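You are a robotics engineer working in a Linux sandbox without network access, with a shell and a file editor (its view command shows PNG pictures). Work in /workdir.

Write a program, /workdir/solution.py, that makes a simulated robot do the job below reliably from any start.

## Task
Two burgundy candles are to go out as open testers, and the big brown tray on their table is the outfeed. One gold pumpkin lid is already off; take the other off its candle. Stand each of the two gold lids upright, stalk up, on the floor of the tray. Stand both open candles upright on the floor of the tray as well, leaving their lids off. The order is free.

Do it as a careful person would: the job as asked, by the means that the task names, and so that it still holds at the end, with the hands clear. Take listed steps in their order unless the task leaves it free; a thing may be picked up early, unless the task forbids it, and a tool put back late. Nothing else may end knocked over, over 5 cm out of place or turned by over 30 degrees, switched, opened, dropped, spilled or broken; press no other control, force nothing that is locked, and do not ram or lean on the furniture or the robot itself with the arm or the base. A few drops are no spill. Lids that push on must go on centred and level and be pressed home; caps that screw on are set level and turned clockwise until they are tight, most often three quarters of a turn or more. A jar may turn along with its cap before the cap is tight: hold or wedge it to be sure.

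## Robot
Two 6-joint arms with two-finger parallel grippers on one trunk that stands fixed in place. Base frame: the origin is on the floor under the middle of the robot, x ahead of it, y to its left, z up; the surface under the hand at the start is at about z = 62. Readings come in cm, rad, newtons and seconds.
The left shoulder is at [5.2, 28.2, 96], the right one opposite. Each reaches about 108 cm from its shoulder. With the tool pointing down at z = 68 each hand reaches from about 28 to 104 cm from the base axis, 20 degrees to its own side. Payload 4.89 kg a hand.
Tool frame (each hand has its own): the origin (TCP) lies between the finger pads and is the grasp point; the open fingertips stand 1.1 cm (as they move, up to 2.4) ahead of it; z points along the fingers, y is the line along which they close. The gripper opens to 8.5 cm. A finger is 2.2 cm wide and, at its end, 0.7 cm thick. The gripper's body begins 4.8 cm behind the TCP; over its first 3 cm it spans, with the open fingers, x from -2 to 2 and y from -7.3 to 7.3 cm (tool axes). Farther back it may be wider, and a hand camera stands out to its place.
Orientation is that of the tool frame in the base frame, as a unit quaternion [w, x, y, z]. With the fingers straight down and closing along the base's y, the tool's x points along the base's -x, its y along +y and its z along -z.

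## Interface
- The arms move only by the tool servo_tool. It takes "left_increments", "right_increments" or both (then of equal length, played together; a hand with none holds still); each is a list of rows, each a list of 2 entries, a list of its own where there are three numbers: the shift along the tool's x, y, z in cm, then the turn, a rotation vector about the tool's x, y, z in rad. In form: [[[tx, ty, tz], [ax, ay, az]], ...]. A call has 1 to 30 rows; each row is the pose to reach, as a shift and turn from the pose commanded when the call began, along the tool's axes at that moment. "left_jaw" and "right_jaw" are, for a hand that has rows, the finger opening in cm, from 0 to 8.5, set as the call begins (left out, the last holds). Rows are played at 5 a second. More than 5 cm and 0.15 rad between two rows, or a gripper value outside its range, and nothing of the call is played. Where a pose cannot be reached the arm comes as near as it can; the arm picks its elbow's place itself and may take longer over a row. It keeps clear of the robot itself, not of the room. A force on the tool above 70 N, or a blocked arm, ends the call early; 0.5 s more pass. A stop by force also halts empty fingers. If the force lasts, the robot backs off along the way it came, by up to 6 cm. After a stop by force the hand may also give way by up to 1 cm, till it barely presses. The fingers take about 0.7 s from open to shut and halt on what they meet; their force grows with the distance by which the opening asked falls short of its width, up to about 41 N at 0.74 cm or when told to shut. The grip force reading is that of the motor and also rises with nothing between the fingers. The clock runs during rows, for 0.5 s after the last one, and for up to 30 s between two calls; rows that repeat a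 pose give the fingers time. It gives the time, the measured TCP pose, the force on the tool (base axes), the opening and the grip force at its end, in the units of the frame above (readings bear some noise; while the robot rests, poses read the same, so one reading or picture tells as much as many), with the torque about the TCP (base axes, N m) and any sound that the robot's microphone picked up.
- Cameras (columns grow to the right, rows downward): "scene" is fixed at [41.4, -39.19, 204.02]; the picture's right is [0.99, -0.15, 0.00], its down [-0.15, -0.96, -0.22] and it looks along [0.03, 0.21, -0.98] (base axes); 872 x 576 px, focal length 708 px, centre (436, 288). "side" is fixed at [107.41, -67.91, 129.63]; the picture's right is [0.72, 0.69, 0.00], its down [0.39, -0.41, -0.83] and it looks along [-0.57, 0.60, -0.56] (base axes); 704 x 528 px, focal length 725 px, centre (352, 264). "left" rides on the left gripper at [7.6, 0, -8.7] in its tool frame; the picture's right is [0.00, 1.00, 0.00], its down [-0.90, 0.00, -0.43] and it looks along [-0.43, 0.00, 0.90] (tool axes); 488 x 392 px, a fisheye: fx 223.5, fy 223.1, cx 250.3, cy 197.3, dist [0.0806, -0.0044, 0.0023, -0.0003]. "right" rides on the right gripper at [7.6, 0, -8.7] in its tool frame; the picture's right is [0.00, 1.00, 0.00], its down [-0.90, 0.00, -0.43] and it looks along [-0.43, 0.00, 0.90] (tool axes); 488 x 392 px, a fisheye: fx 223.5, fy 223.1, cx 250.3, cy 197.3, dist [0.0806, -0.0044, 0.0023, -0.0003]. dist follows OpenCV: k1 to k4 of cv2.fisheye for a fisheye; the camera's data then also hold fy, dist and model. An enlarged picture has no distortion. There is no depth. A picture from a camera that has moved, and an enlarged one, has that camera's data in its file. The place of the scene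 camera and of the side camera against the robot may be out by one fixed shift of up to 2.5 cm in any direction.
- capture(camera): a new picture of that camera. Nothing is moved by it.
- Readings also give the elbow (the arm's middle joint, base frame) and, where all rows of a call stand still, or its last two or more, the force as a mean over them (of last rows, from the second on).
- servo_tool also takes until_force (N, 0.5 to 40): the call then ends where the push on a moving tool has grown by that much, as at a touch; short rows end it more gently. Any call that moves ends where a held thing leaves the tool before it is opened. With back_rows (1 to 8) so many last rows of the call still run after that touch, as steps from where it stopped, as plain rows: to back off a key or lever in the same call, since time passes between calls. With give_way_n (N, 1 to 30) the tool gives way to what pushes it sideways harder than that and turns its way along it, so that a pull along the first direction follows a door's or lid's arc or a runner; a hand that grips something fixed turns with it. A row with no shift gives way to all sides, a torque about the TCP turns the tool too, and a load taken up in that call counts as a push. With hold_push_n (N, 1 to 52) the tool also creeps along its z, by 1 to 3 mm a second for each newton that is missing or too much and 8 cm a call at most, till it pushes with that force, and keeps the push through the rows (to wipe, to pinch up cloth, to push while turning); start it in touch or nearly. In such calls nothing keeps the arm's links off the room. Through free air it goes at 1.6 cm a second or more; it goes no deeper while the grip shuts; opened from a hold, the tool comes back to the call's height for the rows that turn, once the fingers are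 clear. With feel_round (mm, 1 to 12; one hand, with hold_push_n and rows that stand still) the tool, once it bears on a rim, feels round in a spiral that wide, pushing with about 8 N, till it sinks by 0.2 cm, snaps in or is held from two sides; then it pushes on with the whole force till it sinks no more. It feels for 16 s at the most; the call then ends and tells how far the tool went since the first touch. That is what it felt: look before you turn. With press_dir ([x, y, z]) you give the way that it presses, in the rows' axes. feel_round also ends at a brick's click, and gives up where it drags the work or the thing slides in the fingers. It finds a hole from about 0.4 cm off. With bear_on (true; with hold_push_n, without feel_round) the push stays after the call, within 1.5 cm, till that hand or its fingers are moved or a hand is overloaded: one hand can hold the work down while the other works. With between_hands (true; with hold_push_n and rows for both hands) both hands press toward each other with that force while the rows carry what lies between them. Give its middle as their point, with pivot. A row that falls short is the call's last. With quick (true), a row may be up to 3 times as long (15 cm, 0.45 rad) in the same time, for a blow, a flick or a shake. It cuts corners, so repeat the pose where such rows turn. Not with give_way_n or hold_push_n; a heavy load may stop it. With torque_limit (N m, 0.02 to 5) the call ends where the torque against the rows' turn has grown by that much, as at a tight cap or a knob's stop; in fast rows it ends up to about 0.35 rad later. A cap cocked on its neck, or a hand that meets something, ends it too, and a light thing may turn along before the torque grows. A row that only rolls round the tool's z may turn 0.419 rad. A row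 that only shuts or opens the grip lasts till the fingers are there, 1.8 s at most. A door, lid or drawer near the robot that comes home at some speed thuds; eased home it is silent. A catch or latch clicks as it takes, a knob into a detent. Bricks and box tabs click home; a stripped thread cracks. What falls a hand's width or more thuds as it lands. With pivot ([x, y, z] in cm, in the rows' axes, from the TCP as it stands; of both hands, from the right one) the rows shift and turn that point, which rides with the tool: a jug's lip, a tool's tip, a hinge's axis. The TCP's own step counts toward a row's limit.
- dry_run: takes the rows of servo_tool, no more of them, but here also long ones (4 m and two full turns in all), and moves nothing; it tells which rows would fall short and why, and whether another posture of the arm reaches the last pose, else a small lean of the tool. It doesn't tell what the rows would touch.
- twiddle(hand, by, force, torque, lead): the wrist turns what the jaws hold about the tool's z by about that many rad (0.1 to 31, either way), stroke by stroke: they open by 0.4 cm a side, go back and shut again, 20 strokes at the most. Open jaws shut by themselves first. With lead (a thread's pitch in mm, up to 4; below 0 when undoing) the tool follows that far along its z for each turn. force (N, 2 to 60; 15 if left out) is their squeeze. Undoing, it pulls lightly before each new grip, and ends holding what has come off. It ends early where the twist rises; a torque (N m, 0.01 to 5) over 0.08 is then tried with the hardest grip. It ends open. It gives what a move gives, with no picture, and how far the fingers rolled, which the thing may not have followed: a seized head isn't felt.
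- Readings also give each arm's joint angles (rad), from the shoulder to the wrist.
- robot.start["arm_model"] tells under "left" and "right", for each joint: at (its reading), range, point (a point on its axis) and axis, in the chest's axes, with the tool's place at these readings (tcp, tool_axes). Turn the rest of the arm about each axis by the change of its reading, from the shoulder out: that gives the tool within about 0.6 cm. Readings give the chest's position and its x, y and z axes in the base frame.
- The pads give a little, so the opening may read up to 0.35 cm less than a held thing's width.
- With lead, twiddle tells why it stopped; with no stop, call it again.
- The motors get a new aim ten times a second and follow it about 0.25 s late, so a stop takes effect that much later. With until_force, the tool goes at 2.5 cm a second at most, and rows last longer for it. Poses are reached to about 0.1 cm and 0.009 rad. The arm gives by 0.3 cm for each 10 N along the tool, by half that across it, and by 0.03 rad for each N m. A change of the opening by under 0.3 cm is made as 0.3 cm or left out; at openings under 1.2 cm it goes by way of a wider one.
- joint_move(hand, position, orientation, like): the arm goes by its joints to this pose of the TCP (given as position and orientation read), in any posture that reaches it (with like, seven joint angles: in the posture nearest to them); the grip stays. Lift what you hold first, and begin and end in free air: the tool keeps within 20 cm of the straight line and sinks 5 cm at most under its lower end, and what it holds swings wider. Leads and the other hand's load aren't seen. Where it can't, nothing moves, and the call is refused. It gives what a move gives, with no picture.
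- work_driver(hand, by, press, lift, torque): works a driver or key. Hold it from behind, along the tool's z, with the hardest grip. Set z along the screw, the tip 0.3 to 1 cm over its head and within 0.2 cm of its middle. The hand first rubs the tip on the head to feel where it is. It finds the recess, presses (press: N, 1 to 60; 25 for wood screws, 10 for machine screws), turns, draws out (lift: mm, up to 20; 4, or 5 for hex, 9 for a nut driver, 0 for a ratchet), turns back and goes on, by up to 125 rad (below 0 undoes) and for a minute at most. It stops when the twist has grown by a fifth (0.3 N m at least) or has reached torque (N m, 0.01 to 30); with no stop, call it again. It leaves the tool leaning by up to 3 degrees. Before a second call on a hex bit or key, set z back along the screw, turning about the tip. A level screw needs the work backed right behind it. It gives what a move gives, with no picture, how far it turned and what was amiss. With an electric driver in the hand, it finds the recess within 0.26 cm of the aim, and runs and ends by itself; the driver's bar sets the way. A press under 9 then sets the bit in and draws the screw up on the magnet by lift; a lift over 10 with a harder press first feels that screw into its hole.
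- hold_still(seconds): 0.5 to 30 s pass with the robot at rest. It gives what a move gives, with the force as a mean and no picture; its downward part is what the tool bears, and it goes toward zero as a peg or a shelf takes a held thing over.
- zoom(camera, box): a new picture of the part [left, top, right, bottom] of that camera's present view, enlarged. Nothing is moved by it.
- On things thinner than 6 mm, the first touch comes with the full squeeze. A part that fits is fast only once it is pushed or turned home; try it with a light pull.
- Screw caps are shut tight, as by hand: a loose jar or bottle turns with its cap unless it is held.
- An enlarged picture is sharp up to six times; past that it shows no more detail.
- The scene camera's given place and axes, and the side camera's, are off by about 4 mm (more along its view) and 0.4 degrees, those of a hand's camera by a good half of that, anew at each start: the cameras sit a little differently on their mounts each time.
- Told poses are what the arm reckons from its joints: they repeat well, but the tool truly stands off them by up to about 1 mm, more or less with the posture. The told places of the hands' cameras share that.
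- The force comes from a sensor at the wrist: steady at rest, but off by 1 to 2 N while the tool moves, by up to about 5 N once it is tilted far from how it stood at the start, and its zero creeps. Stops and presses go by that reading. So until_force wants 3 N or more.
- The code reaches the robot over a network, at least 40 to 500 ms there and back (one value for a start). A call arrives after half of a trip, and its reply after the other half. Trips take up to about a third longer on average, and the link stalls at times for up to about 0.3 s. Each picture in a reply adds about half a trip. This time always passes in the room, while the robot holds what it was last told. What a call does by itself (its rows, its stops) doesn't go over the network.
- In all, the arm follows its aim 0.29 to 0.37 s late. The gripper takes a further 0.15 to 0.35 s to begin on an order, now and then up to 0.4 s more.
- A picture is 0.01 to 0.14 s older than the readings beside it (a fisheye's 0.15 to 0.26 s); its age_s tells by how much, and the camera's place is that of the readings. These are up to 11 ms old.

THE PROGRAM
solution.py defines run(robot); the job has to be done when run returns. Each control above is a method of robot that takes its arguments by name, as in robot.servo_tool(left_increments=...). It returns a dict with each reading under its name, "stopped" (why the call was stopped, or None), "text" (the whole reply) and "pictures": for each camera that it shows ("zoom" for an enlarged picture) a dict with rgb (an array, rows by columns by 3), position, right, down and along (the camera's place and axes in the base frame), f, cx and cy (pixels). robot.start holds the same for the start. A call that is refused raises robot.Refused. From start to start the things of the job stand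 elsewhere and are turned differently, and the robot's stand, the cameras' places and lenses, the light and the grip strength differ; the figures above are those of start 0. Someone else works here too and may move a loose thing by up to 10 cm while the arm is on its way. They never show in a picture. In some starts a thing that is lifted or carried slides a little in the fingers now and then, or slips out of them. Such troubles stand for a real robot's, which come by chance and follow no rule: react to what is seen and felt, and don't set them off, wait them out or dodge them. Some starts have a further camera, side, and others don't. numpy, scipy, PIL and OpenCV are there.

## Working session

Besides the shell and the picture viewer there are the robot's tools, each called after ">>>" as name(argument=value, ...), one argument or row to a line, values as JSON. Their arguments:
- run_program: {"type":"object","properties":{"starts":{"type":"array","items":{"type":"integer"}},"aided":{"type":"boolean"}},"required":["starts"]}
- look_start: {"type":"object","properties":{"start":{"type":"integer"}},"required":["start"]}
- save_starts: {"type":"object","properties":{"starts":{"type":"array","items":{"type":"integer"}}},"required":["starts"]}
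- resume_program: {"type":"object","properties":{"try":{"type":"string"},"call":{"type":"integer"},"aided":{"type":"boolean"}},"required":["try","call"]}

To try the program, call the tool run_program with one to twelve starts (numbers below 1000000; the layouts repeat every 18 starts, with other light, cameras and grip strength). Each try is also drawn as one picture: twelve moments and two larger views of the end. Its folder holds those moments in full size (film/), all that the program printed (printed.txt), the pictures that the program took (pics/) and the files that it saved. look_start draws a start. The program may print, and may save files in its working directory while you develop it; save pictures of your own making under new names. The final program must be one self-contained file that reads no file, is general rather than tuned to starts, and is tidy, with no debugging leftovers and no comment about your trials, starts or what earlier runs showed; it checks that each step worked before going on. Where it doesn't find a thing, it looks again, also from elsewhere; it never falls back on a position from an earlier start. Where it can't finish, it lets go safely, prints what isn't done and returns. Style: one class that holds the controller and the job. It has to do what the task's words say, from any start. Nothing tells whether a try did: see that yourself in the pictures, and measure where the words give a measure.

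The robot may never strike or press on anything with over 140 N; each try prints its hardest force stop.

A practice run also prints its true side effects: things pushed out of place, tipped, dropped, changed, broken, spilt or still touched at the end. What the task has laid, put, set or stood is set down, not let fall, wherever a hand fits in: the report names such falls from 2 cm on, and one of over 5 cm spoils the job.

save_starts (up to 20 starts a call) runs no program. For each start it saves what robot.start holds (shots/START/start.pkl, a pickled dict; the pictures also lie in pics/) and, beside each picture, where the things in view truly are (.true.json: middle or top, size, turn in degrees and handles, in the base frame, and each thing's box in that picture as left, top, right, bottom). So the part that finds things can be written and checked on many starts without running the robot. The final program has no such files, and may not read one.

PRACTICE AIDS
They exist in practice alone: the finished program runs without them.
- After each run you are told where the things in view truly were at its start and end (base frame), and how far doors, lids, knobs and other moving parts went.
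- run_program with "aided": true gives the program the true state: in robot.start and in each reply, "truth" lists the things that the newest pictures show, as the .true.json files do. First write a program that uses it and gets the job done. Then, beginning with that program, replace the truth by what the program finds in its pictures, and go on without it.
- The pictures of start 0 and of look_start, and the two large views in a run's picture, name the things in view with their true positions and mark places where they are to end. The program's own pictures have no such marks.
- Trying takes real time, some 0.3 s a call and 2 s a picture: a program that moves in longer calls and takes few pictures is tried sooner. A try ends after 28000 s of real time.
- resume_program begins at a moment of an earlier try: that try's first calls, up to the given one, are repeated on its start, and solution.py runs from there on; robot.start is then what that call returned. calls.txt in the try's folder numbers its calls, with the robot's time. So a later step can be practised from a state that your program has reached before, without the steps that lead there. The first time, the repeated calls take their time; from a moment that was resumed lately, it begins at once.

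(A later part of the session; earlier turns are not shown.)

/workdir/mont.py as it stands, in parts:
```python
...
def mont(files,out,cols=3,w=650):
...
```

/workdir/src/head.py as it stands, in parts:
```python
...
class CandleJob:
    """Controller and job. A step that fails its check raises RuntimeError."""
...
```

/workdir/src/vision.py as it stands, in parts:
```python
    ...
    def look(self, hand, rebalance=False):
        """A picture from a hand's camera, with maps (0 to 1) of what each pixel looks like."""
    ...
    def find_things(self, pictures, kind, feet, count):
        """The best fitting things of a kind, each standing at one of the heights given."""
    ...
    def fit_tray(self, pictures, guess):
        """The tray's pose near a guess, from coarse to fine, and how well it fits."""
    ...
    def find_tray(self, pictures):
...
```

```bash
cd /workdir && cat src/plan.py src/job.py
```

```text
    # ---------------------------------------------------------------- planning

    @staticmethod
    def to_tray(tray, xy):
        """Points of the base frame in the frame of a tray (x, y, yaw)."""
        c, s = np.cos(tray[2]), np.sin(tray[2])
        return (np.asarray(xy) - tray[:2]) @ np.array([[c, -s], [s, c]])

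    @staticmethod
    def from_tray(tray, uv):
        c, s = np.cos(tray[2]), np.sin(tray[2])
        return np.asarray(uv) @ np.array([[c, s], [-s, c]]) + tray[:2]

    def in_tray(self, xy):
        return np.abs(self.to_tray(self.tray, xy)).max() < TRAY_HALF - TRAY_WALL

    def ground(self, xy):
        return TABLE_Z + TRAY_FLOOR * self.in_tray(xy)

    def lid_on(self, thing):
        """Whether another thing stands on this one."""
        return any(other.foot > thing.foot + 4 and np.linalg.norm(other.xy - thing.xy) < RADIUS
                   for other in self.things)

    def tool_pose(self, kind, xy, foot, side, yaw, pitch, roll=0.0):
        """TCP pose that pinches a thing; side is that of the tool's y on which the pinch lies."""
        spec = KINDS[kind]
        rotation = self.attitude(yaw, pitch, roll)
        across = np.stack([-np.sin(yaw), np.cos(yaw)], axis=-1)
        flat = xy + across * spec.pinch_radius * np.asarray(side)[..., None]
        flat = flat - 1.3 * rotation.apply(UP)[..., :2]
        z = foot + spec.pinch_z - TIP_AHEAD * (1 - np.cos(pitch)) + FINGER_HALF * np.sin(pitch)
        return np.concatenate([flat, np.asarray(z)[..., None]], axis=-1), rotation

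    def arm_strain(self, hand, positions, rotations, yaws):
        """Cost of tool poses for an arm; infinite where it cannot take them with ease."""
        axes = rotations.apply(UP)
        wrists = positions - TOOL_LENGTH * axes
        out = wrists[:, :2] - self.arm_base(hand)
        radius = np.maximum(np.linalg.norm(out, axis=1), WRIST_OFFSET)
        heading = np.arctan2(out[:, 1], out[:, 0]) + SIDES[hand] * np.arcsin(WRIST_OFFSET / radius)
        lean = np.arctan2(axes[:, 0] * np.cos(heading) + axes[:, 1] * np.sin(heading), -axes[:, 2])
        stretch = np.hypot(np.sqrt(radius ** 2 - WRIST_OFFSET ** 2) - WRIST_LINK * np.cos(lean),
                           wrists[:, 2] - WRIST_LINK * np.sin(lean) - SHOULDER_Z)
        twist = np.abs(yaws - heading)
        cost = 0.5 * np.maximum(stretch - 76, 0) + 0.2 * np.maximum(40 - radius, 0) + 0.5 * twist
        return np.where((stretch < MAX_STRETCH) & (radius > MIN_RADIUS) & (twist < 2.4), cost, np.inf)

    def crowding(self, positions, rotations, thing):
        """Cost of how near a hand that handles this thing comes to all else."""
        centres = positions[:, None] + np.einsum("nij,kj->nki", rotations.as_matrix(), HAND_SPHERES[:, :3])
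        flat, z = centres[..., :2], centres[..., 2]
        to_wall = np.abs(np.abs(self.to_tray(self.tray, flat)).max(axis=-1) - TRAY_HALF + TRAY_WALL / 2)
        solids = [(to_wall - TRAY_WALL / 2, TABLE_Z + TRAY_HEIGHT)]
        for other in self.things:
            if other is not thing:
                to_axis = np.linalg.norm(flat - other.xy, axis=-1)
                solids.append((to_axis - 1.0, other.foot + KINDS[other.kind].height))
                solids.append((to_axis - RADIUS, other.foot + (4.2 if other.kind == "lid" else 7.8)))
        gaps = [np.hypot(np.maximum(beside, 0), np.maximum(z - top, 0)) for beside, top in solids]
        # Furniture may stand close behind the farthest thing on the table.
        far_x = max([self.tray[0] + TRAY_HALF] + [other.xy[0] + 11.0 for other in self.things])
        gaps += [far_x - flat[..., 0], flat[..., 0] - TRUNK_X]
        gap = (np.min(gaps, axis=0) - HAND_SPHERES[:, 3]).min(axis=1)
        return np.where(gap > 0.6, 2.0 * np.maximum(2.5 - gap, 0), np.inf)

    def pinch_costs(self, hand, thing, xy, foot, side, yaw, pitch, roll):
        """Costs of pinch poses, each with the way up from it to the travelling height."""
        positions, rotations = self.tool_pose(thing.kind, xy, foot, side, yaw, pitch, roll)
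        raised = positions * [1, 1, 0] + UP * TRAVEL_Z
        return (self.crowding(positions, rotations, thing) + 0.5 * np.abs(yaw)
                + np.maximum(self.arm_strain(hand, positions, rotations, yaw),
                             self.arm_strain(hand, raised, rotations, yaw)))

    def grips(self, hand, thing, xy=None):
        """The best way to pick a thing for each side and pitch of the pinch."""
        spec = KINDS[thing.kind]
        xy, foot = (thing.xy, thing.foot) if xy is None else (xy, TABLE_Z)
        yaws, rolls = (np.radians(a).ravel() for a in np.meshgrid(np.arange(-100, 101, 10), spec.rolls))
        found = []
        for side in (1, -1) if spec.pinch_radius else (1,):
            for pitch in np.radians(spec.pitches):
                pitches = np.full(len(yaws), pitch)
                costs = self.pinch_costs(hand, thing, xy, foot, side, yaws, pitches, rolls)
                costs += 60 * np.abs(rolls) + (40 if spec.pinch_radius else 20) * pitch
                costs[rolls * side < 0] = np.inf
                best = costs.argmin()
                if np.isfinite(costs[best]):
                    found.append(SimpleNamespace(hand=hand, side=side, pitch=pitch, yaw=yaws[best],
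                                                 roll=rolls[best], cost=costs[best]))
        return found

    def landing(self, grip, thing, spots, spot_costs):
        """The best of some spots at which to set down a thing in this grip."""
        index, yaws = (a.ravel() for a in np.meshgrid(np.arange(len(spots)), np.radians(np.arange(-100, 101, 10))))
        feet = np.array([self.ground(spot) for spot in spots])
        costs = spot_costs[index] + 0.2 * np.abs(yaws - grip.yaw) + self.pinch_costs(
            grip.hand, thing, spots[index], feet[index], grip.side, yaws, np.full(len(yaws), grip.pitch), 0.0)
        best = costs.argmin()
        return SimpleNamespace(grip=grip, xy=spots[index[best]], yaw=yaws[best], cost=grip.cost + costs[best])

    def tray_spots(self, thing, quarter):
        """Spots in a quarter (sign, sign) of the tray, with a cost that is infinite if taken."""
        uv = np.array([(u, v) for u in (7.0, 8.0, 10.0) for v in (7.0, 8.0, 10.0)])
        spots = self.from_tray(self.tray, uv * quarter)
        costs = 0.5 * np.abs(uv - 8.0).sum(axis=1)
        return spots, np.where(self.room(spots, thing) > 1.8, costs, np.inf)

    def room(self, spots, thing):
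        """Gap between this thing, were it at these spots, and the nearest other one."""
        gaps = [np.linalg.norm(spots - other.xy, axis=1) - 2 * RADIUS
                for other in self.things if other is not thing]
        return np.min(gaps, axis=0, initial=np.inf)

    def best_landing(self, grips, thing, spots, costs):
        plans = [self.landing(grip, thing, spots, costs) for grip in grips]
        return min((p for p in plans if np.isfinite(p.cost)), key=lambda p: p.cost, default=None)

    def into_tray(self, thing, grips, quarter):
        plan = self.best_landing(grips, thing, *self.tray_spots(thing, quarter))
        if plan:
            plan.quarter = quarter
        return plan

    def by_way_of_table(self, thing, grips, quarter):
        """A first leg to a bare spot of the table from which the quarter can be reached."""
        spots = self.table_spots[self.room(self.table_spots, thing) > 4.0]
        spots = spots[np.abs(self.to_tray(self.tray, spots)).max(axis=1) > TRAY_HALF + RADIUS + 4.0]
        spots = spots[np.linalg.norm(spots - thing.xy, axis=1) > 5.0]
        if not len(spots):
            return None
        costs = 0.1 * np.linalg.norm(spots - [60.0, 0.0], axis=1) + np.maximum(10 - self.room(spots, thing), 0)
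        for _ in range(4):
            plan = self.best_landing(grips, thing, spots, costs)
            if plan is None:
                break
            onward = [grip for hand in SIDES for grip in self.grips(hand, thing, plan.xy)]
            last = self.into_tray(thing, onward, quarter)
            if last:
                plan.cost += last.cost + 15.0
                plan.quarter = None
                return plan
            costs[np.linalg.norm(spots - plan.xy, axis=1) < 8.0] = np.inf
        return None

    def next_transfer(self):
        """Share out the free quarters and give the first thing to move, with its plan."""
        waiting = [t for t in self.things if not self.in_tray(t.xy) or t.foot > TABLE_Z + 4]
        quarters = [(1, 1), (1, -1), (-1, 1), (-1, -1)]
        if sum(np.isfinite(self.tray_spots(None, q)[1]).any() for q in quarters) < len(waiting):
            waiting += [t for t in self.things if self.in_tray(t.xy) and t.foot < TABLE_Z + 4
                        and np.abs(self.to_tray(self.tray, t.xy)).min() < 6.0]
        waiting.sort(key=lambda t: (not self.in_tray(t.xy), -round(t.foot), t.kind != "lid"))
        plans = []
        for thing in waiting:
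            grips = [grip for hand in SIDES for grip in self.grips(hand, thing)]
            row = []
            for quarter in quarters:
                plan = self.into_tray(thing, grips, quarter)
                if plan is None or plan.cost > 20.0:
                    ways = [p for p in (plan, self.by_way_of_table(thing, grips, quarter)) if p]
                    plan = min(ways, key=lambda p: p.cost, default=None)
                row.append(plan)
            plans.append(row)
        share = min(permutations(range(4), len(waiting)),
                    key=lambda s: sum(row[q].cost if row[q] else 1000.0 for row, q in zip(plans, s)))
        for thing, row, q in zip(waiting, plans, share):
            if row[q] and not self.lid_on(thing):
                return thing, row[q]
        return None, None

    # --------------------------------------------------------------------- job

    def weight(self, hand):
        """Downward force on a hand at rest."""
        self.state = self.robot.hold_still(seconds=0.6)
        return -self.state[hand + "_mean force"][2]

    def check_held(self, hand, thing):
        low, high = KINDS[thing.kind].held
        if not low < self.state[hand + "_width"] < high:
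            raise RuntimeError(f"the {thing.kind} is not in the fingers")

    def approach(self, thing, grip):
        """Bring the open fingers just over a thing; False if it now stands elsewhere."""
        hand, spec = grip.hand, KINDS[thing.kind]
        planned = thing.xy
        lift = None
        for _ in range(5):
            position, rotation = self.tool_pose(thing.kind, thing.xy, thing.foot, grip.side,
                                                grip.yaw, grip.pitch, grip.roll)
            position[2] = TRAVEL_Z if lift is None else position[2] + lift
            self.move({hand: (position, rotation)}, jaw=spec.jaw)
            shift = self.sight(hand, thing)
            if np.linalg.norm(thing.xy - planned) > 2.0:
                return False
            if lift is not None and shift < 0.5:
                return True
            lift = 4.5
        raise RuntimeError(f"the {thing.kind} does not keep its place")

    def pick(self, thing, grip):
        hand = grip.hand
        position, rotation = self.tool_pose(thing.kind, thing.xy, thing.foot, grip.side,
                                            grip.yaw, grip.pitch, grip.roll)
        self.move({hand: (np.append(position[:2], self.pose(hand)[0][2]), rotation)})
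        empty = self.weight(hand)
        if self.feel_down(hand, position, rotation, step=0.4):
            touch = self.pose(hand)[0][2]
            if touch > position[2] + 0.6:
                raise RuntimeError(f"the fingers met something above the {thing.kind}")
            self.move_to_height(hand, touch + 0.25)
        self.set_jaw(hand, 0.0)
        self.load = SimpleNamespace(hand=hand, thing=thing, empty=empty)
        self.check_held(hand, thing)
        self.move_to_height(hand, position[2] + 1.2, step=0.5)
        self.load.weight = self.weight(hand) - empty
        self.check_held(hand, thing)

    def carry(self, thing, plan):
        """Lift the held thing clear of all that is on its way and bring it over its spot."""
        grip = plan.grip
        position, rotation = self.tool_pose(thing.kind, plan.xy, self.ground(plan.xy), grip.side,
                                            plan.yaw, grip.pitch)
        way = np.linspace(thing.xy, plan.xy, 40)
        tops = [TABLE_Z + TRAY_HEIGHT, thing.foot] + [
            other.foot + KINDS[other.kind].height for other in self.things
            if other is not thing and np.linalg.norm(way - other.xy, axis=1).min() < 2 * RADIUS + 8.0]
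        position[2] += max(tops) + (5.0 if thing.kind == "candle" else 3.0) - self.ground(plan.xy)
        self.move_to_height(grip.hand, max(position[2], self.pose(grip.hand)[0][2]))
        self.move({grip.hand: (position, rotation)}, step=3.5)
        self.check_held(grip.hand, thing)

    def set_down(self, thing, plan):
        """Lower the held thing until it stands, let go and rise."""
        grip, hand = plan.grip, plan.grip.hand
        position, rotation = self.tool_pose(thing.kind, plan.xy, self.ground(plan.xy), grip.side,
                                            plan.yaw, grip.pitch)
        touched = (self.feel_down(hand, position + 1.6 * UP, rotation, step=0.5, force=5.0)
                   or self.feel_down(hand, position - 1.0 * UP, rotation, step=0.2))
        self.check_held(hand, thing)
        if not touched or self.pose(hand)[0][2] > position[2] + 2.0:
            raise RuntimeError(f"the {thing.kind} did not come to stand at the expected height")
        self.release(hand, thing)
        thing.xy, thing.foot = plan.xy, self.ground(plan.xy)

    def release(self, hand, thing):
        for _ in range(4):
            if self.weight(hand) - self.load.empty < 1.5:
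                break
            self.move_to_height(hand, self.pose(hand)[0][2] - 0.15)
        self.set_jaw(hand, KINDS[thing.kind].jaw)
        self.load = None
        self.move_to_height(hand, TRAVEL_Z)

    def transfer(self, thing, plan):
        hand = plan.grip.hand
        self.park("left" if hand == "right" else "right")
        if not self.approach(thing, plan.grip):
            return
        self.pick(thing, plan.grip)
        self.carry(thing, plan)
        self.check_tray(hand)
        self.set_down(thing, plan)
        self.sight(hand, thing)

    def recover(self):
        """After a setback: let go, and raise both hands."""
        self.load = None
        for hand in SIDES:
            if self.pose(hand)[0][2] < TRAVEL_Z + 5:
                self.set_jaw(hand, 3.5)
                self.move_to_height(hand, TRAVEL_Z + 5)

    def undone(self):
        return [t for t in self.things if not self.in_tray(t.xy) or t.foot > TABLE_Z + 4]

    def run(self):
        fresh = False
        self.survey()
        for _ in range(MAX_TRANSFERS):
            try:
                if not self.undone():
                    self.survey()
                    if not self.undone():
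                        print("Done.")
                        return
                thing, plan = self.next_transfer()
                if thing is None:
                    break
                self.transfer(thing, plan)
            except RuntimeError as setback:
                print("Setback:", setback)
                self.recover()
                self.survey()
        print("Not done")

    def take_station(self, station):
        x, left_y, right_y, z = station
        goals = {hand: (np.array([x, y, z]), self.attitude(0.0, -0.08))
                 for hand, y in (("left", left_y), ("right", right_y))}
        low = min(SIDES, key=lambda hand: self.pose(hand)[0][2])
        if abs(self.pose("left" if low == "right" else "right")[0][1]) > 70:
            self.move({low: goals[low]}, jaw=8.5)
        self.move(goals, jaw=8.5)
```

```bash
cd /workdir && cat src/vision.py src/aided.py src/devtail.py vistest.py
```

```text
    # ------------------------------------------------------------------ vision

    @staticmethod
    def project(picture, points):
        """Pixel places of points in a picture of a hand's fisheye camera."""
        offsets = points - picture["position"]
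        x, y, z = (offsets @ picture[axis] for axis in ("right", "down", "along"))
        off_axis = np.hypot(x, y) + 1e-9
        angle = np.arctan2(off_axis, z)
        scale = angle * (1 + sum(k * angle ** (2 * i + 2) for i, k in enumerate(picture["dist"]))) / off_axis
        return picture["cx"] + picture["f"] * x * scale, picture["cy"] + picture["fy"] * y * scale

    @staticmethod
    def table_colour(rgb):
        """The colour of the white table: the least yellow of the bright, unclipped pixels."""
        pixels = rgb[::3, ::3].reshape(-1, 3)
        pixels = pixels[pixels.max(axis=1) < 250]
        pixels = pixels[pixels.min(axis=1) >= np.percentile(pixels.min(axis=1), 75)]
        blueness = pixels[:, 2] / (pixels[:, 0] + 1.0)
        return np.median(pixels[blueness >= np.percentile(blueness, 60)], axis=0)

    def look(self, hand, rebalance=False):
        """A picture from a hand's camera, with maps (0 to 1) of what each pixel looks like."""
        picture = dict(self.robot.capture(camera=hand)["pictures"][hand])
        rgb = picture["rgb"].astype(np.float32)
        if rebalance or hand not in self.white:
            self.white[hand] = self.table_colour(rgb)
        rgb = cv2.GaussianBlur(rgb, (0, 0), 0.8) / self.white[hand]
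        logs = np.log(rgb + 0.03)
        red, yellow, bright = logs[..., 0] - logs[..., 1], logs[..., 1] - logs[..., 2], rgb.max(axis=2)

        def ramp(values, zero, one):
            return np.clip((values - zero) / (one - zero), 0, 1)

        lit = ramp(bright, 0.04, 0.08)
        picture["candle"] = ramp(red, 0.15, 0.35) * ramp(red - 1.7 * yellow, 0.0, 0.2) * lit
        picture["lid"] = ramp(yellow, 0.04, 0.26) * ramp(red, 0.3, 0.16) * ramp(bright, 0.15, 0.3)
        picture["tray"] = ramp(red, 0.12, 0.28) * lit
        picture["table"] = ramp(np.hypot(red, yellow), 0.12, 0.06) * ramp(bright, 0.45, 0.6)
        shade = logs.mean(axis=2)
        picture["glitter"] = np.abs(shade - cv2.GaussianBlur(shade, (0, 0), 2.0))
        return picture

    def sample(self, picture, name, xy, z):
        """A map's values at points of the room; xy has the shape (rows, columns, 2)."""
        points = np.dstack([xy, np.broadcast_to(z, xy.shape[:2])])
        u, v = (a.astype(np.float32) for a in self.project(picture, points))
        return cv2.remap(picture[name].astype(np.float32), u, v, cv2.INTER_LINEAR)

    @staticmethod
    def grid(low, high, cell):
        return np.dstack(np.meshgrid(*(np.arange(a, b, cell) for a, b in zip(low, high)), indexing="ij"))

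    def outline_scores(self, picture, kind, foot, grid, band):
        """How well a thing's round outline fits at each point of a grid; 1 is a perfect fit."""
        spec = KINDS[kind]
        cell = grid[1, 0, 0] - grid[0, 0, 0]
        reach = np.arange(-int(8.0 / cell), int(8.0 / cell) + 1) * cell
        beyond = np.hypot(*np.meshgrid(reach, reach)) - spec.outline_radius

        def mean_over(plan, weights):
            return cv2.filter2D(plan, -1, weights / weights.sum(), borderType=cv2.BORDER_CONSTANT)

        plan = self.sample(picture, kind, grid, foot + spec.outline_z)
        near = np.maximum(band - np.abs(beyond), 0)
        scores = mean_over(plan, near * (beyond < 0)) - mean_over(plan, near * (beyond > 0))
        middle = 1.0 * (beyond < -1.5)
        if kind == "lid":
            glitter = self.sample(picture, "glitter", grid, foot + spec.outline_z)
            return scores * np.clip(mean_over(glitter, middle) / 0.03, 0, 1)
        return scores * np.clip(mean_over(plan, middle) / 0.7, 0, 1)

    def find_things(self, pictures, kind, feet, count):
        """The best fitting things of a kind, each standing at one of the heights given."""
        grid = self.grid(*WORKSPACE, 0.5)
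        scores = np.array([[self.outline_scores(picture, kind, foot, grid, 1.8) for picture in pictures]
                           for foot in feet])
        scores = (scores.max(axis=1) + np.maximum(scores, 0).mean(axis=1)) / 2
        found = []
        while len(found) < count and scores.max() > SEEN:
            level, row, column = np.unravel_index(scores.argmax(), scores.shape)
            near = np.linalg.norm(grid - grid[row, column], axis=2) < 9.5
            found.append(SimpleNamespace(kind=kind, xy=grid[row, column], foot=feet[level],
                                         fits=scores[:, near].max(axis=1)))
            scores[:, near] = 0
        return found

    def tray_scores(self, picture, trays, band):
        """How well the tray's outline fits in each of some poses (x, y, yaw); 1 is perfect."""
        along = np.linspace(-0.85, 0.85, 12)[:, None] * TRAY_HALF
        scores = 0.0
        for wall in range(4):
            angle = trays[:, 2:] + wall * np.pi / 2
            normal = np.dstack([np.cos(angle), np.sin(angle)])
            edge = trays[:, None, :2] + TRAY_HALF * normal + along * normal[..., ::-1] * [-1, 1]
            # A wall whose outside faces the camera ends at its foot, any other at its top.
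            faces = ((picture["position"][:2] - edge) * normal).sum(axis=2) > 0
            z = np.where(faces, TABLE_Z + 0.5, TABLE_Z + TRAY_HEIGHT)
            for offset in (band / 3, band):
                inside, outside = (self.sample(picture, "tray", edge + way * offset * normal, z) for way in (-1, 1))
                scores = scores + (inside - outside).mean(axis=1) / 8
        return scores

    def fit_tray(self, pictures, guess):
        """The tray's pose near a guess, from coarse to fine, and how well it fits."""
        tray = np.array(guess, float)
        for step, count in ((2.0, 6), (0.7, 3), (0.2, 3)):
            steps = np.arange(-count, count + 1) * step
            trays = tray + np.stack(np.meshgrid(steps, steps, steps / 25), axis=-1).reshape(-1, 3)
            scores = np.mean([self.tray_scores(p, trays, max(1.0, 1.8 * step)) for p in pictures], axis=0)
            tray = trays[scores.argmax()]
        return tray, scores.max()

    def find_tray(self, pictures):
        grid = self.grid(*WORKSPACE, 1.0)
        best, best_score = None, SEEN
        for picture in pictures:
            brown = self.sample(picture, "tray", grid, TABLE_Z + TRAY_HEIGHT) > 0.5
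            _, labels, stats, _ = cv2.connectedComponentsWithStats(brown.astype(np.uint8))
            for label in 1 + np.flatnonzero(stats[1:, cv2.CC_STAT_AREA] > TRAY_HALF ** 2):
                middle, _, angle = cv2.minAreaRect(grid[labels == label].astype(np.float32))
                tray, score = self.fit_tray(pictures, [*middle, np.radians(angle)])
                if score > best_score:
                    best, best_score = tray, score
        return best

    def find_table_spots(self, pictures):
        """Places with bare table all round them, none farther off than a thing has stood."""
        grid = self.grid(*WORKSPACE, 1.0)
        bare = np.min([self.sample(picture, "table", grid, TABLE_Z) for picture in pictures], axis=0) > 0.5
        margin = cv2.distanceTransform(np.pad(bare, 1).astype(np.uint8), cv2.DIST_L2, 5)[1:-1, 1:-1]
        far_x = max([self.tray[0]] + [thing.xy[0] for thing in self.things])
        return grid[::3, ::3][((margin > RADIUS + 2.5) & (grid[..., 0] < far_x))[::3, ::3]]

    def locate(self, picture, thing):
        """The place near its last one at which a thing fits best in a close picture, and the fit."""
        grid = self.grid(thing.xy - 18.0, thing.xy + 18.0, 0.1)
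        scores = self.outline_scores(picture, thing.kind, thing.foot, grid, 0.8)
        scores[np.linalg.norm(grid - thing.xy, axis=2) > 12.0] = 0
        for other in self.things:
            if other is not thing and other.kind == thing.kind:
                scores[np.linalg.norm(grid - other.xy, axis=2) < 7.0] = 0
        return grid[np.unravel_index(scores.argmax(), scores.shape)], scores.max()

    def snap(self, cam, tag):
        o = self.robot.capture(camera=cam)
        self.rec.append(dict(tag=tag, cam=cam, pic=o["pictures"][cam], truth=o["truth"],
                             state={k: v for k, v in self.state.items() if k not in ("pictures", "truth", "text", "arm_model")}))
        return o["truth"]

    def survey(self):
        self.take_station(STATIONS[0])
        seen = {}
        for cam in ("left", "right", "scene"):
            for t in self.snap(cam, "survey"):
                seen[(t["name"], tuple(np.round(t.get("centre", t.get("top")))))] = t
        self.things = []
        for t in seen.values():
            if t["name"].startswith("upper"):
                self.tray = np.array([*t["top"][:2], np.radians(t["yaw"])])
            elif "tray" not in t["name"]:
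                self.things.append(SimpleNamespace(kind=t["name"].split()[-1], xy=np.array(t["centre"][:2]), foot=t["foot_top_z"][0]))
                if t["tilt"] > 10: print("TILTED", t); raise KeyboardInterrupt
        if not hasattr(self, "table_spots"):
            grid = np.mgrid[30:100:3., -90:70:3.].reshape(2, -1).T
            self.table_spots = grid[Delaunay([t.xy for t in self.things] + [self.tray[:2]], qhull_options="QJ").find_simplex(grid) >= 0]

    def sight(self, hand, thing):
        ts = [t for t in self.snap(hand, "sight " + thing.kind) if t["name"].endswith(thing.kind)]
        t = min(ts, key=lambda t: np.linalg.norm(np.array(t["centre"][:2]) - thing.xy))
        shift = np.linalg.norm(np.array(t["centre"][:2]) - thing.xy)
        if shift > 1: print("MOVED", thing.kind, thing.xy, t["centre"], self.state["time"])
        thing.xy = np.array(t["centre"][:2])
        return shift

    def check_tray(self, hand):
        for t in self.snap(hand, "tray"):
            if t["name"].startswith("upper") and np.linalg.norm(np.array(t["top"][:2]) - self.tray[:2]) > 1:
                print("TRAY MOVED", t)


class Spy:
    def __init__(s, robot):
        s.r = robot; s.start = robot.start; s.Refused = robot.Refused; s.log = open("log.txt", "w"); s.job = None; s.n = 0
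    def __getattr__(s, name):
        def f(**kw):
            import inspect
            o = getattr(s.r, name)(**kw); s.n += 1
            who = ">".join(fr.function for fr in inspect.stack()[1:5][::-1] if fr.function not in ("run", "play", "transfer", "<module>"))
            hs = [h for h in SIDES if h + "_increments" in kw] or ([s.job.load.hand] if s.job.load else [])
            line = f"{s.n} {name} {who}"
            if "time" in o:
                line += f" t={o['time']}"
                for h in hs:
                    line += f" {h[0]}{o[h+'_position']} F{o.get(h+'_mean force', o[h+'_contact_force'])} w{o[h+'_width']} g{o[h+'_grasp_force']}"
                    near = [t for t in o.get("truth", []) if "tilt" in t and "tray" not in t["name"] and np.linalg.norm(np.array(t["centre"]) - o[h+"_position"]) < 12]
                    for t in near: line += f" <{t['name'][0]} d{(np.array(t['centre']) - o[h+'_position']).round(1).tolist()} tilt{t['tilt']}>"
                if o["stopped"]: line += " STOP " + o["stopped"][:90]
                if "heard" in o: line += " HEARD " + str(o["heard"])
            s.log.write(line + "\n"); s.log.flush()
            return o
        return f

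def run(robot):
    import pickle
    spy = Spy(robot)
    job = CandleJob(spy); job.rec = []; spy.job = job
    try:
        job.run()
    except KeyboardInterrupt:
        pass
    finally:
        pickle.dump(job.rec, open("rec.pkl", "wb"))
import pickle,glob,sys,time
exec(''.join(open(f'src/{n}.py').read() for n in ['head','motion','plan','vision']))
class Fake:
    start={}
    def capture(s,camera): return {'pictures':{camera:s.pic}}
def kind(t): return t['name'].split()[-1]
def close(pat,show=True):
    out=[]
    for f in sorted(glob.glob(pat)):
        R=pickle.load(open(f,'rb')); fk=Fake(); j=CandleJob(fk)
        for i,r in enumerate(R):
            if r['cam']=='scene' or not r.get('truth'): continue
            fk.pic=r['pic']
            if r['tag']=='survey': j.look(r['cam'],True); continue
            if not r['tag'].startswith('sight'): continue
            k=r['tag'].split()[1]; tcp=np.array(r['state'][r['cam']+'_position'])
            ts=[t for t in r['truth'] if kind(t)==k]
            t=min(ts,key=lambda t:np.linalg.norm(np.array(t['centre'][:2])-tcp[:2]))
            th=SimpleNamespace(kind=k,xy=np.array(t['centre'][:2])+[0.53,-0.47],foot=t['foot_top_z'][0])
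            j.things=[th]+[SimpleNamespace(kind=k,xy=np.array(o['centre'][:2])) for o in ts if o is not t]
            p=j.look(r['cam']); xy,sc=j.locate(p,th)
            e=xy-t['centre'][:2]; ax=p['right'][:2]/np.linalg.norm(p['right'][:2]); fw=np.array([ax[1],-ax[0]])
            away=np.array(t['centre'][:2])-p['position'][:2]; tan=np.linalg.norm(away)/(p['position'][2]-th.foot-KINDS[k].outline_z)
            out.append((f.split('/')[1]+':%d'%i,k,round(th.foot,1),tcp[2]-th.foot,e@fw,e@ax,sc,tan,e@away/np.linalg.norm(away)))
    return out
if __name__=='__main__':
    o=close(sys.argv[1])
    np.set_printoptions(precision=2,suppress=True,linewidth=200)
    for k in ['lid','candle']:
        for foot in sorted({a[2] for a in o if a[1]==k}):
            for low in [0,1]:
                v=np.array([a[4:] for a in o if a[1]==k and a[2]==foot and (a[3]<13.6)==low])
                if len(v): print(k,foot,'low' if low else 'high',len(v),'mean',v.mean(0),'sd',v.std(0)[:3],'min',v.min(0)[:3],'max',v.max(0)[:3])
    for a in o:
        if np.hypot(a[4],a[5])>0.65 or a[6]<0.45: print(a[:3],np.array(a[3:]))
```

```bash
cd /workdir && ls runs/006_start2 runs/006_start2/pics | head -80; cat mont.py data.py summ.py slides.py plantest.py; ls shots shots/0 shots/0/pics; cat shots/0/pics/*left*.true.json | head -60
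```

```text
runs/006_start2:
calls.txt
film
film.png
log.txt
pics
printed.txt
rec.pkl
solution.py

runs/006_start2/pics:
000_left.json
000_left.png
000_right.json
000_right.png
000_scene.json
000_scene.png
000_side.json
000_side.png
002_left.json
002_left.png
003_right.json
003_right.png
004_scene.json
004_scene.png
008_left.json
008_left.png
011_left.json
011_left.png
021_left.json
021_left.png
029_left.json
029_left.png
037_right.json
037_right.png
040_right.json
040_right.png
052_right.json
052_right.png
060_right.json
060_right.png
066_left.json
066_left.png
068_left.json
068_left.png
086_left.json
086_left.png
087_right.json
087_right.png
088_scene.json
088_scene.png
092_right.json
092_right.png
094_right.json
094_right.png
105_right.json
105_right.png
114_right.json
114_right.png
118_left.json
118_left.png
119_right.json
119_right.png
120_scene.json
120_scene.png
import sys,cv2,numpy as np
def mont(files,out,cols=3,w=650):
    ims=[]
    for f in files:
        im=cv2.imread(f) if isinstance(f,str) else f
        s=w/im.shape[1]
        im=cv2.resize(im,None,fx=s,fy=s,interpolation=cv2.INTER_AREA if s<1 else cv2.INTER_CUBIC)
        if isinstance(f,str): cv2.putText(im,f.split('/')[-1][:-4],(3,16),0,0.55,(0,0,255),2)
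        ims.append(im)
    h=max(i.shape[0] for i in ims)
    ims=[np.pad(i[:,:w],((0,h-i.shape[0]),(0,max(0,w-i.shape[1])),(0,0))) for i in ims]
    while len(ims)%cols: ims.append(np.zeros_like(ims[0]))
    cv2.imwrite(out,np.vstack([np.hstack(ims[i:i+cols]) for i in range(0,len(ims),cols)]))
if __name__=='__main__':
    mont(sys.argv[4:],sys.argv[1],int(sys.argv[2]),int(sys.argv[3]))
import pickle,glob,numpy as np,cv2
def recs(pat='runs/*/rec.pkl'):
    for f in sorted(glob.glob(pat)):
        for i,r in enumerate(pickle.load(open(f,'rb'))):
            r['id']=f"{f.split('/')[1]}:{i}"; yield r
def project(p,X):
    d=np.asarray(X,float)-p['position']
    x,y,z=d@p['right'],d@p['down'],d@p['along']
    if p.get('model')=='fisheye':
        r=np.hypot(x,y)+1e-9; th=np.arctan2(r,z)
        s=th*(1+sum(k*th**(2*i+2) for i,k in enumerate(p['dist'])))/r
    else: s=1/z
    return np.stack([p['cx']+p['f']*x*s,p['cy']+p.get('fy',p['f'])*y*s],-1)
import pickle,json,sys,glob,os
for s in sorted(int(os.path.basename(p)) for p in glob.glob('shots/*')):
    if len(sys.argv)>1 and str(s) not in sys.argv[1:]: continue
    d=pickle.load(open(f'shots/{s}/start.pkl','rb'))
    print('==',s,d['left_position'],d['right_position'],list(d['pictures']), d['pictures']['scene']['position'], d['pictures']['scene']['f'], d['pictures']['scene']['rgb'].shape, d['chest position'])
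    seen={}
    for f in glob.glob(f'shots/{s}/pics/*.true.json'):
        for t in json.load(open(f))['things']:
            k=(t['name'],tuple(t.get('centre',t.get('top'))))
            seen[k]=t
    for k in sorted(seen):
        t=seen[k]; print('   ',t['name'],k[1],t['size'],t['yaw'],t.get('tilt'),t.get('foot_top_z'))
import sys,re,ast
for d in sys.argv[1:]:
    out=[];cur=None
    for l in open(d+'/log.txt'):
        w=l.split()
        m=re.findall(r'<(\w) d(\[.*?\]) tilt(\d+)>',l)
        wd=re.search(r' w([\d.]+) g([\d.]+)',l)
        if 'pick>set_jaw' in l:
            cur=[f"w{wd.group(1)} g{wd.group(2)}"]; out.append(cur); last=None
        if cur is None or not wd or 'hold_still' in l: continue
        if 'release' in l or 'recover' in l: cur=None; continue
        if m:
            k,dd,t=min(m,key=lambda a:sum(x*x for x in ast.literal_eval(a[1])))
            z=ast.literal_eval(dd)[2]
            if last is None: cur.append(f"{k}{z}/{t}")
            elif abs(z-last[0])>0.25 or abs(int(t)-last[1])>2: cur.append(f"[{w[2].replace('move_to_height>move','up')} {z}/{t} w{wd.group(1)}]")
            else: continue
            last=(z,int(t))
        if 'left the tool' in l: cur.append('LEFT@'+w[2])
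    print(d.split('/')[-1],' | '.join(' '.join(c) for c in out))
import json,glob,time,sys
src=''.join(open(f'src/{n}.py').read() for n in ['head','motion','plan'])
exec(src)
def truth(s):
    seen={}
    for f in glob.glob(f'shots/{s}/pics/*.true.json'):
        for t in json.load(open(f))['things']: seen[(t['name'],tuple(t.get('centre',t.get('top'))))]=t
    return list(seen.values())
def sim(s,rng=None,verbose=True):
    j=CandleJob(SimpleNamespace(start={}))
    for t in truth(s):
        if t['name'].startswith('upper'): j.tray=np.array([*t['top'][:2],np.radians(t['yaw'])])
        elif 'tray' not in t['name']: j.things.append(SimpleNamespace(kind=t['name'].split()[-1],xy=np.array(t['centre'][:2]),foot=t['foot_top_z'][0]))
    grid=np.mgrid[30:100:3.,-90:70:3.].reshape(2,-1).T
    j.table_spots=grid[Delaunay([t.xy for t in j.things]+[j.tray[:2]],qhull_options='QJ').find_simplex(grid)>=0]
    out=[]
    t0=time.time()
    for k in range(12):
        th,p=j.next_transfer()
        if th is None: break
        g=p.grip
        out.append(f"{th.kind[0]}{th.xy.round().astype(int).tolist()} {g.hand[0]} s{g.side} y{np.degrees(g.yaw):.0f} p{np.degrees(g.pitch):.0f} r{np.degrees(g.roll):.0f} ->{'T' if p.quarter else 'RELAY'}{p.xy.round().astype(int).tolist()} y{np.degrees(p.yaw):.0f} c{p.cost:.0f}")
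        th.xy=p.xy; th.foot=j.ground(p.xy)
    ok=all(j.in_tray(t.xy) for t in j.things)
    print(s,'OK' if ok else 'FAIL',f'{time.time()-t0:.1f}s',' | '.join(out))
if __name__=='__main__':
    r=CandleJob.attitude(0.3,0.2,0.1); print(CandleJob.angles_of(r), r.apply(UP), CandleJob.attitude(0,0,0.1).apply(UP))
    for s in range(18): sim(s)
shots:
0
1
10
11
12
13
14
15
16
17
2
3
4
5
6
7
8
9

shots/0:
pics
start.pkl

shots/0/pics:
000_left.json
000_left.png
000_left.true.json
000_right.json
000_right.png
000_right.true.json
000_scene.json
000_scene.png
000_scene.true.json
000_side.json
000_side.png
000_side.true.json
{"time_s": 0.0, "things": [{"name": "gold pumpkin lid", "centre": [51.8, 30.0, 65.5], "size": [10.4, 10.4, 7.0], "yaw": -180.0, "tilt": 0, "foot_top_z": [62.0, 69.0], "box": [244, 66, 317, 139]}, {"name": "upper left wreath tray", "top": [62.7, -33.1, 62.4], "size": [36.0, 36.0], "yaw": -170.0}, {"name": "burgundy candle", "centre": [66.2, 3.0, 65.9], "size": [10.6, 10.6, 7.8], "yaw": -130.0, "tilt": 0, "foot_top_z": [62.0, 69.8], "box": [91, 163, 155, 231]}, {"name": "gold pumpkin lid", "centre": [66.2, 3.0, 73.4], "size": [10.2, 10.2, 7.0], "yaw": -130.0, "tilt": 0, "foot_top_z": [69.8, 76.9], "box": [78, 175, 141, 243]}, {"name": "burgundy candle", "centre": [42.6, 12.8, 65.9], "size": [10.8, 10.8, 7.8], "yaw": 76.0, "tilt": 0, "foot_top_z": [62.0, 69.8], "box": [99, -12, 206, 90]}, {"name": "kraft wreath tray", "centre": [62.6, -33.1, 67.2], "size": [39.0, 39.0, 10.5], "yaw": -170.0, "tilt": 0, "foot_top_z": [62.0, 72.5], "box": [-24, 19, 118, 294]}]}
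```

View /workdir/start0/pics/000_scene.png

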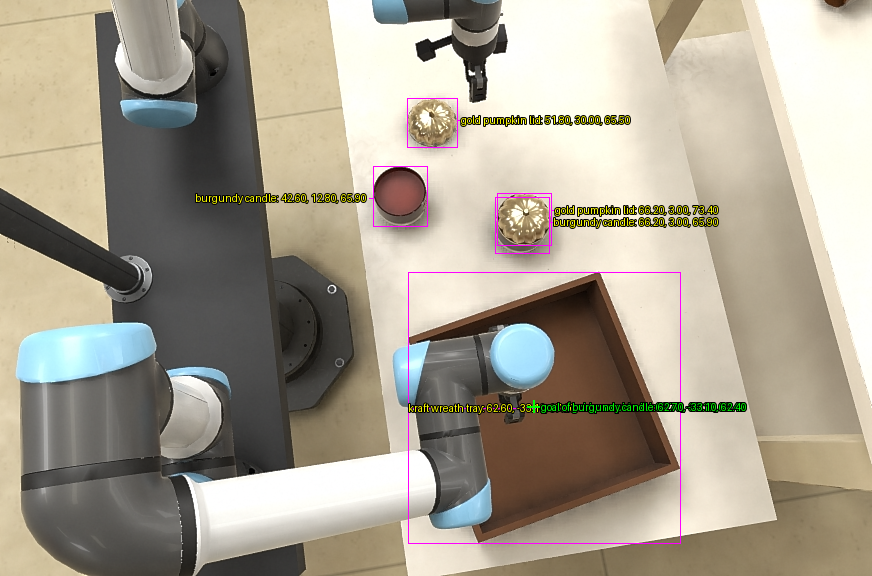

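```bash
cd /workdir && cat > survtest.py <<'EOF'
import pickle,glob,sys,time
exec(''.join(open(f'src/{n}.py').read() for n in ['head','motion','plan','vision']))
np.set_printoptions(precision=2,suppress=True,linewidth=200)
class Fake:
    start={}
    def capture(s,camera): return {'pictures':{camera:s.pic}}
def kind(t): return t['name'].split()[-1]
def surveys(pat):
    for f in sorted(glob.glob(pat)):
        R=pickle.load(open(f,'rb'))
        for i,r in enumerate(R):
            if r['tag']=='survey' and r['cam']=='left':
                seen={}
                for q in R[i:i+3]:
                    if q['tag']!='survey': break
                    for t in q.get('truth') or []: seen[(t['name'],tuple(np.round(t.get('centre',t.get('top')))))]=t
                yield f.split('/')[1]+':%d'%i,R[i],R[i+1],list(seen.values())
if __name__=='__main__':
  for name,a,b,truth in surveys(sys.argv[1]):
    fk=Fake(); j=CandleJob(fk); t0=time.time()
    pics=[]
    for r in (a,b):
        fk.pic=r['pic']; pics.append(j.look(r['cam'],True))
    tray=j.find_tray(pics)
    tt=[t for t in truth if t['name'].startswith('upper')][0]
    s=name+' '
    if tray is None: s+='NO TRAY'
    else: s+=f"tray {tray[:2]-tt['top'][:2]} {(np.degrees(tray[2])-tt['yaw']+45)%90-45:.1f} sc{j.fit_tray(pics,tray)[1]:.2f}"
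    for k,feet in (('lid',[62.2,69.8]),('candle',[62.2])):
        for th in j.find_things(pics,k,feet,3):
            ts=[t for t in truth if kind(t)==k]
            t=min(ts,key=lambda t:np.linalg.norm(np.array(t['centre'][:2])-th.xy))
            e=np.linalg.norm(th.xy-t['centre'][:2])
            s+=f" | {k[0]} e{e:.1f} {'' if abs(t['foot_top_z'][0]-th.foot)<1 else 'WRONGZ'}{th.fits}"+(f" FALSE{th.xy}" if e>4 else '')
    print(s,f'{time.time()-t0:.1f}s')
EOF
python3 survtest.py 'runs/00[56]*/rec.pkl'
```

```text
005_start0:0 tray [-0.37  0.3 ] 0.3 sc0.82 | l e0.5 [0.28 0.59] | l e0.3 [0.54 0.37] | c e0.2 [0.76] 0.3s
005_start0:19 tray [-0.48  0.37] 0.3 sc0.82 | l e0.2 [0.5  0.26] | l e0.1 [0.48 0.26] | c e0.2 [0.75] | c e0.6 [0.75] 0.3s
005_start11:0 tray [-0.3 -0.4] 0.7 sc0.73 | l e0.2 [0.58 0.33] | l e1.2 [0.23 0.29] | c e0.2 [0.78] 0.3s
005_start11:5 tray [-0.45 -0.43] 0.4 sc0.74 | l e0.2 [0.57 0.33] | l e1.2 [0.21 0.26] | c e0.2 [0.79] 0.3s
005_start11:24 tray [-0.4 -0.4] 0.5 sc0.72 | l e0.1 [0.45 0.29] | l e0.1 [0.43 0.27] | c e0.7 [0.74] | c e0.3 [0.53] 0.3s
005_start4:0 tray [-0.36 -0.19] 1.3 sc0.75 | l e0.5 [0.55 0.34] | l e0.3 [0.26 0.42] | c e0.7 [0.66] 0.3s
005_start4:25 tray [-0.4 -0.3] 1.1 sc0.76 | l e0.5 [0.46 0.23] | l e0.5 [0.44 0.3 ] | c e0.4 [0.7] | c e0.3 [0.7] 0.3s
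006_start1:0 tray [-0.23 -0.27] 0.7 sc0.81 | l e0.2 [0.5  0.37] | l e0.7 [0.23 0.43] | c e0.1 [0.77] 0.3s
006_start1:19 tray [-0.21 -0.26] 0.7 sc0.82 | l e0.2 [0.45 0.33] | l e0.2 [0.43 0.3 ] | c e0.3 [0.74] | c e0.1 [0.65] 0.3s
006_start10:0 tray [-0.07  0.1 ] 0.8 sc0.69 | l e0.1 [0.49 0.32] | l e0.2 [0.29 0.46] | c e0.5 [0.59] 0.3s
006_start10:19 tray [-0.06  0.15] 1.0 sc0.69 | l e0.1 [0.47 0.25] | l e0.1 [0.46 0.26] | c e0.3 [0.68] | c e0.1 [0.58] 0.3s
006_start12:0 tray [-0.42 -0.21] 0.6 sc0.74 | l e0.6 [0.5  0.28] | l e0.5 [0.26 0.46] | c e0.6 [0.6] 0.3s
006_start12:19 tray [-0.4  -0.24] 0.2 sc0.75 | l e0.4 [0.47 0.26] | l e0.3 [0.47 0.24] | c e0.9 [0.72] | c e0.6 [0.67] 0.3s
006_start2:0 tray [-0.25 -0.66] 0.5 sc0.71 | l e0.5 [0.55 0.3 ] | l e0.4 [0.23 0.41] | c e0.4 [0.75] 0.3s
006_start2:13 tray [-0.1 -0.6] -0.0 sc0.72 | l e0.2 [0.43 0.27] | l e0.5 [0.39 0.27] | c e0.4 [0.73] | c e0.5 [0.66] 0.3s
006_start2:20 tray [-0.05 -0.66] 0.1 sc0.70 | l e0.2 [0.44 0.27] | l e0.2 [0.41 0.27] | c e0.5 [0.66] | c e0.5 [0.64] 0.3s
006_start3:0 tray [-0.37  0.28] 0.7 sc0.78 | l e0.1 [0.29 0.53] | l e0.3 [0.53 0.37] | c e0.4 [0.71] 0.3s
006_start3:19 tray [-0.3  0.3] 0.6 sc0.77 | l e1.0 [0.44 0.33] | l e0.6 [0.42 0.31] | c e0.9 [0.68] | c e0.6 [0.63] 0.3s
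006_start5:0 tray [0.08 0.17] -0.1 sc0.75 | l e0.3 [0.56 0.35] | l e0.4 [0.29 0.5 ] | c e0.3 [0.69] 0.3s
006_start6:0 tray [-0.1 -0.2] 0.1 sc0.43 | l e0.3 [0.55 0.29] | l e0.2 [0.34 0.54] | c e0.5 [0.7] 0.3s
006_start6:19 tray [-0.2 -0.2] 0.6 sc0.42 | l e0.4 [0.46 0.37] | l e0.3 [0.37 0.3 ] | c e0.3 [0.53] | c e0.4 [0.44] 0.3s
006_start7:0 tray [-0.52  0.08] 0.1 sc0.64 | l e0.5 [0.53 0.34] | l e1.2 [0.23 0.4 ] | c e0.8 [0.68] 0.3s
006_start7:5 tray [-0.58  0.3 ] 0.1 sc0.55 | l e0.6 [0.48 0.31] | l e1.2 [0.21 0.37] | l e9.2 WRONGZ[0.   0.28] FALSE[59.5 31. ] | c e0.8 [0.67] 0.3s
006_start7:24 tray [-0.37 -0.04] 0.1 sc0.63 | l e0.8 [0.45 0.3 ] | l e0.7 [0.43 0.32] | c e0.3 [0.72] | c e0.7 [0.56] 0.3s
006_start8:0 tray [-0.29 -0.09] 0.7 sc0.77 | l e0.5 [0.33 0.54] | l e0.1 [0.54 0.37] | c e0.1 [0.72] 0.3s
006_start8:19 tray [-0.14 -0.03] 0.7 sc0.77 | l e0.4 [0.5 0.3] | l e0.5 [0.46 0.33] | c e0.2 [0.75] | c e0.4 [0.74] 0.3s
006_start9:0 tray [-0.27 -0.78] 1.1 sc0.76 | l e0.8 [0.31 0.54] | l e0.7 [0.5  0.34] | c e0.4 [0.71] 0.3s
006_start9:19 tray [-0.35 -0.9 ] 1.1 sc0.75 | l e1.4 [0.49 0.26] | l e0.8 [0.45 0.35] | c e0.7 [0.72] | c e0.8 [0.69] 0.3s
```

```bash
cd /workdir && cat > showsurv.py <<'EOF'
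from survtest import *
from mont import mont
want=sys.argv[3:]
ims=[]
for name,a,b,truth in surveys('runs/*/rec.pkl'):
    if name in want:
        fk=Fake(); j=CandleJob(fk)
        for r in (a,b):
            fk.pic=r['pic']; p=j.look(r['cam'],True)
            ims.append(p['rgb'][...,::-1].copy())
            m=np.dstack([p['candle'],p['lid'],p['tray']])
            ims.append((m*255).astype(np.uint8))
mont(ims,sys.argv[1],4,int(sys.argv[2]))
EOF
python3 showsurv.py my/s1.png 488 005_start11:0 006_start7:5 006_start6:0
```

```text
(no output)
```

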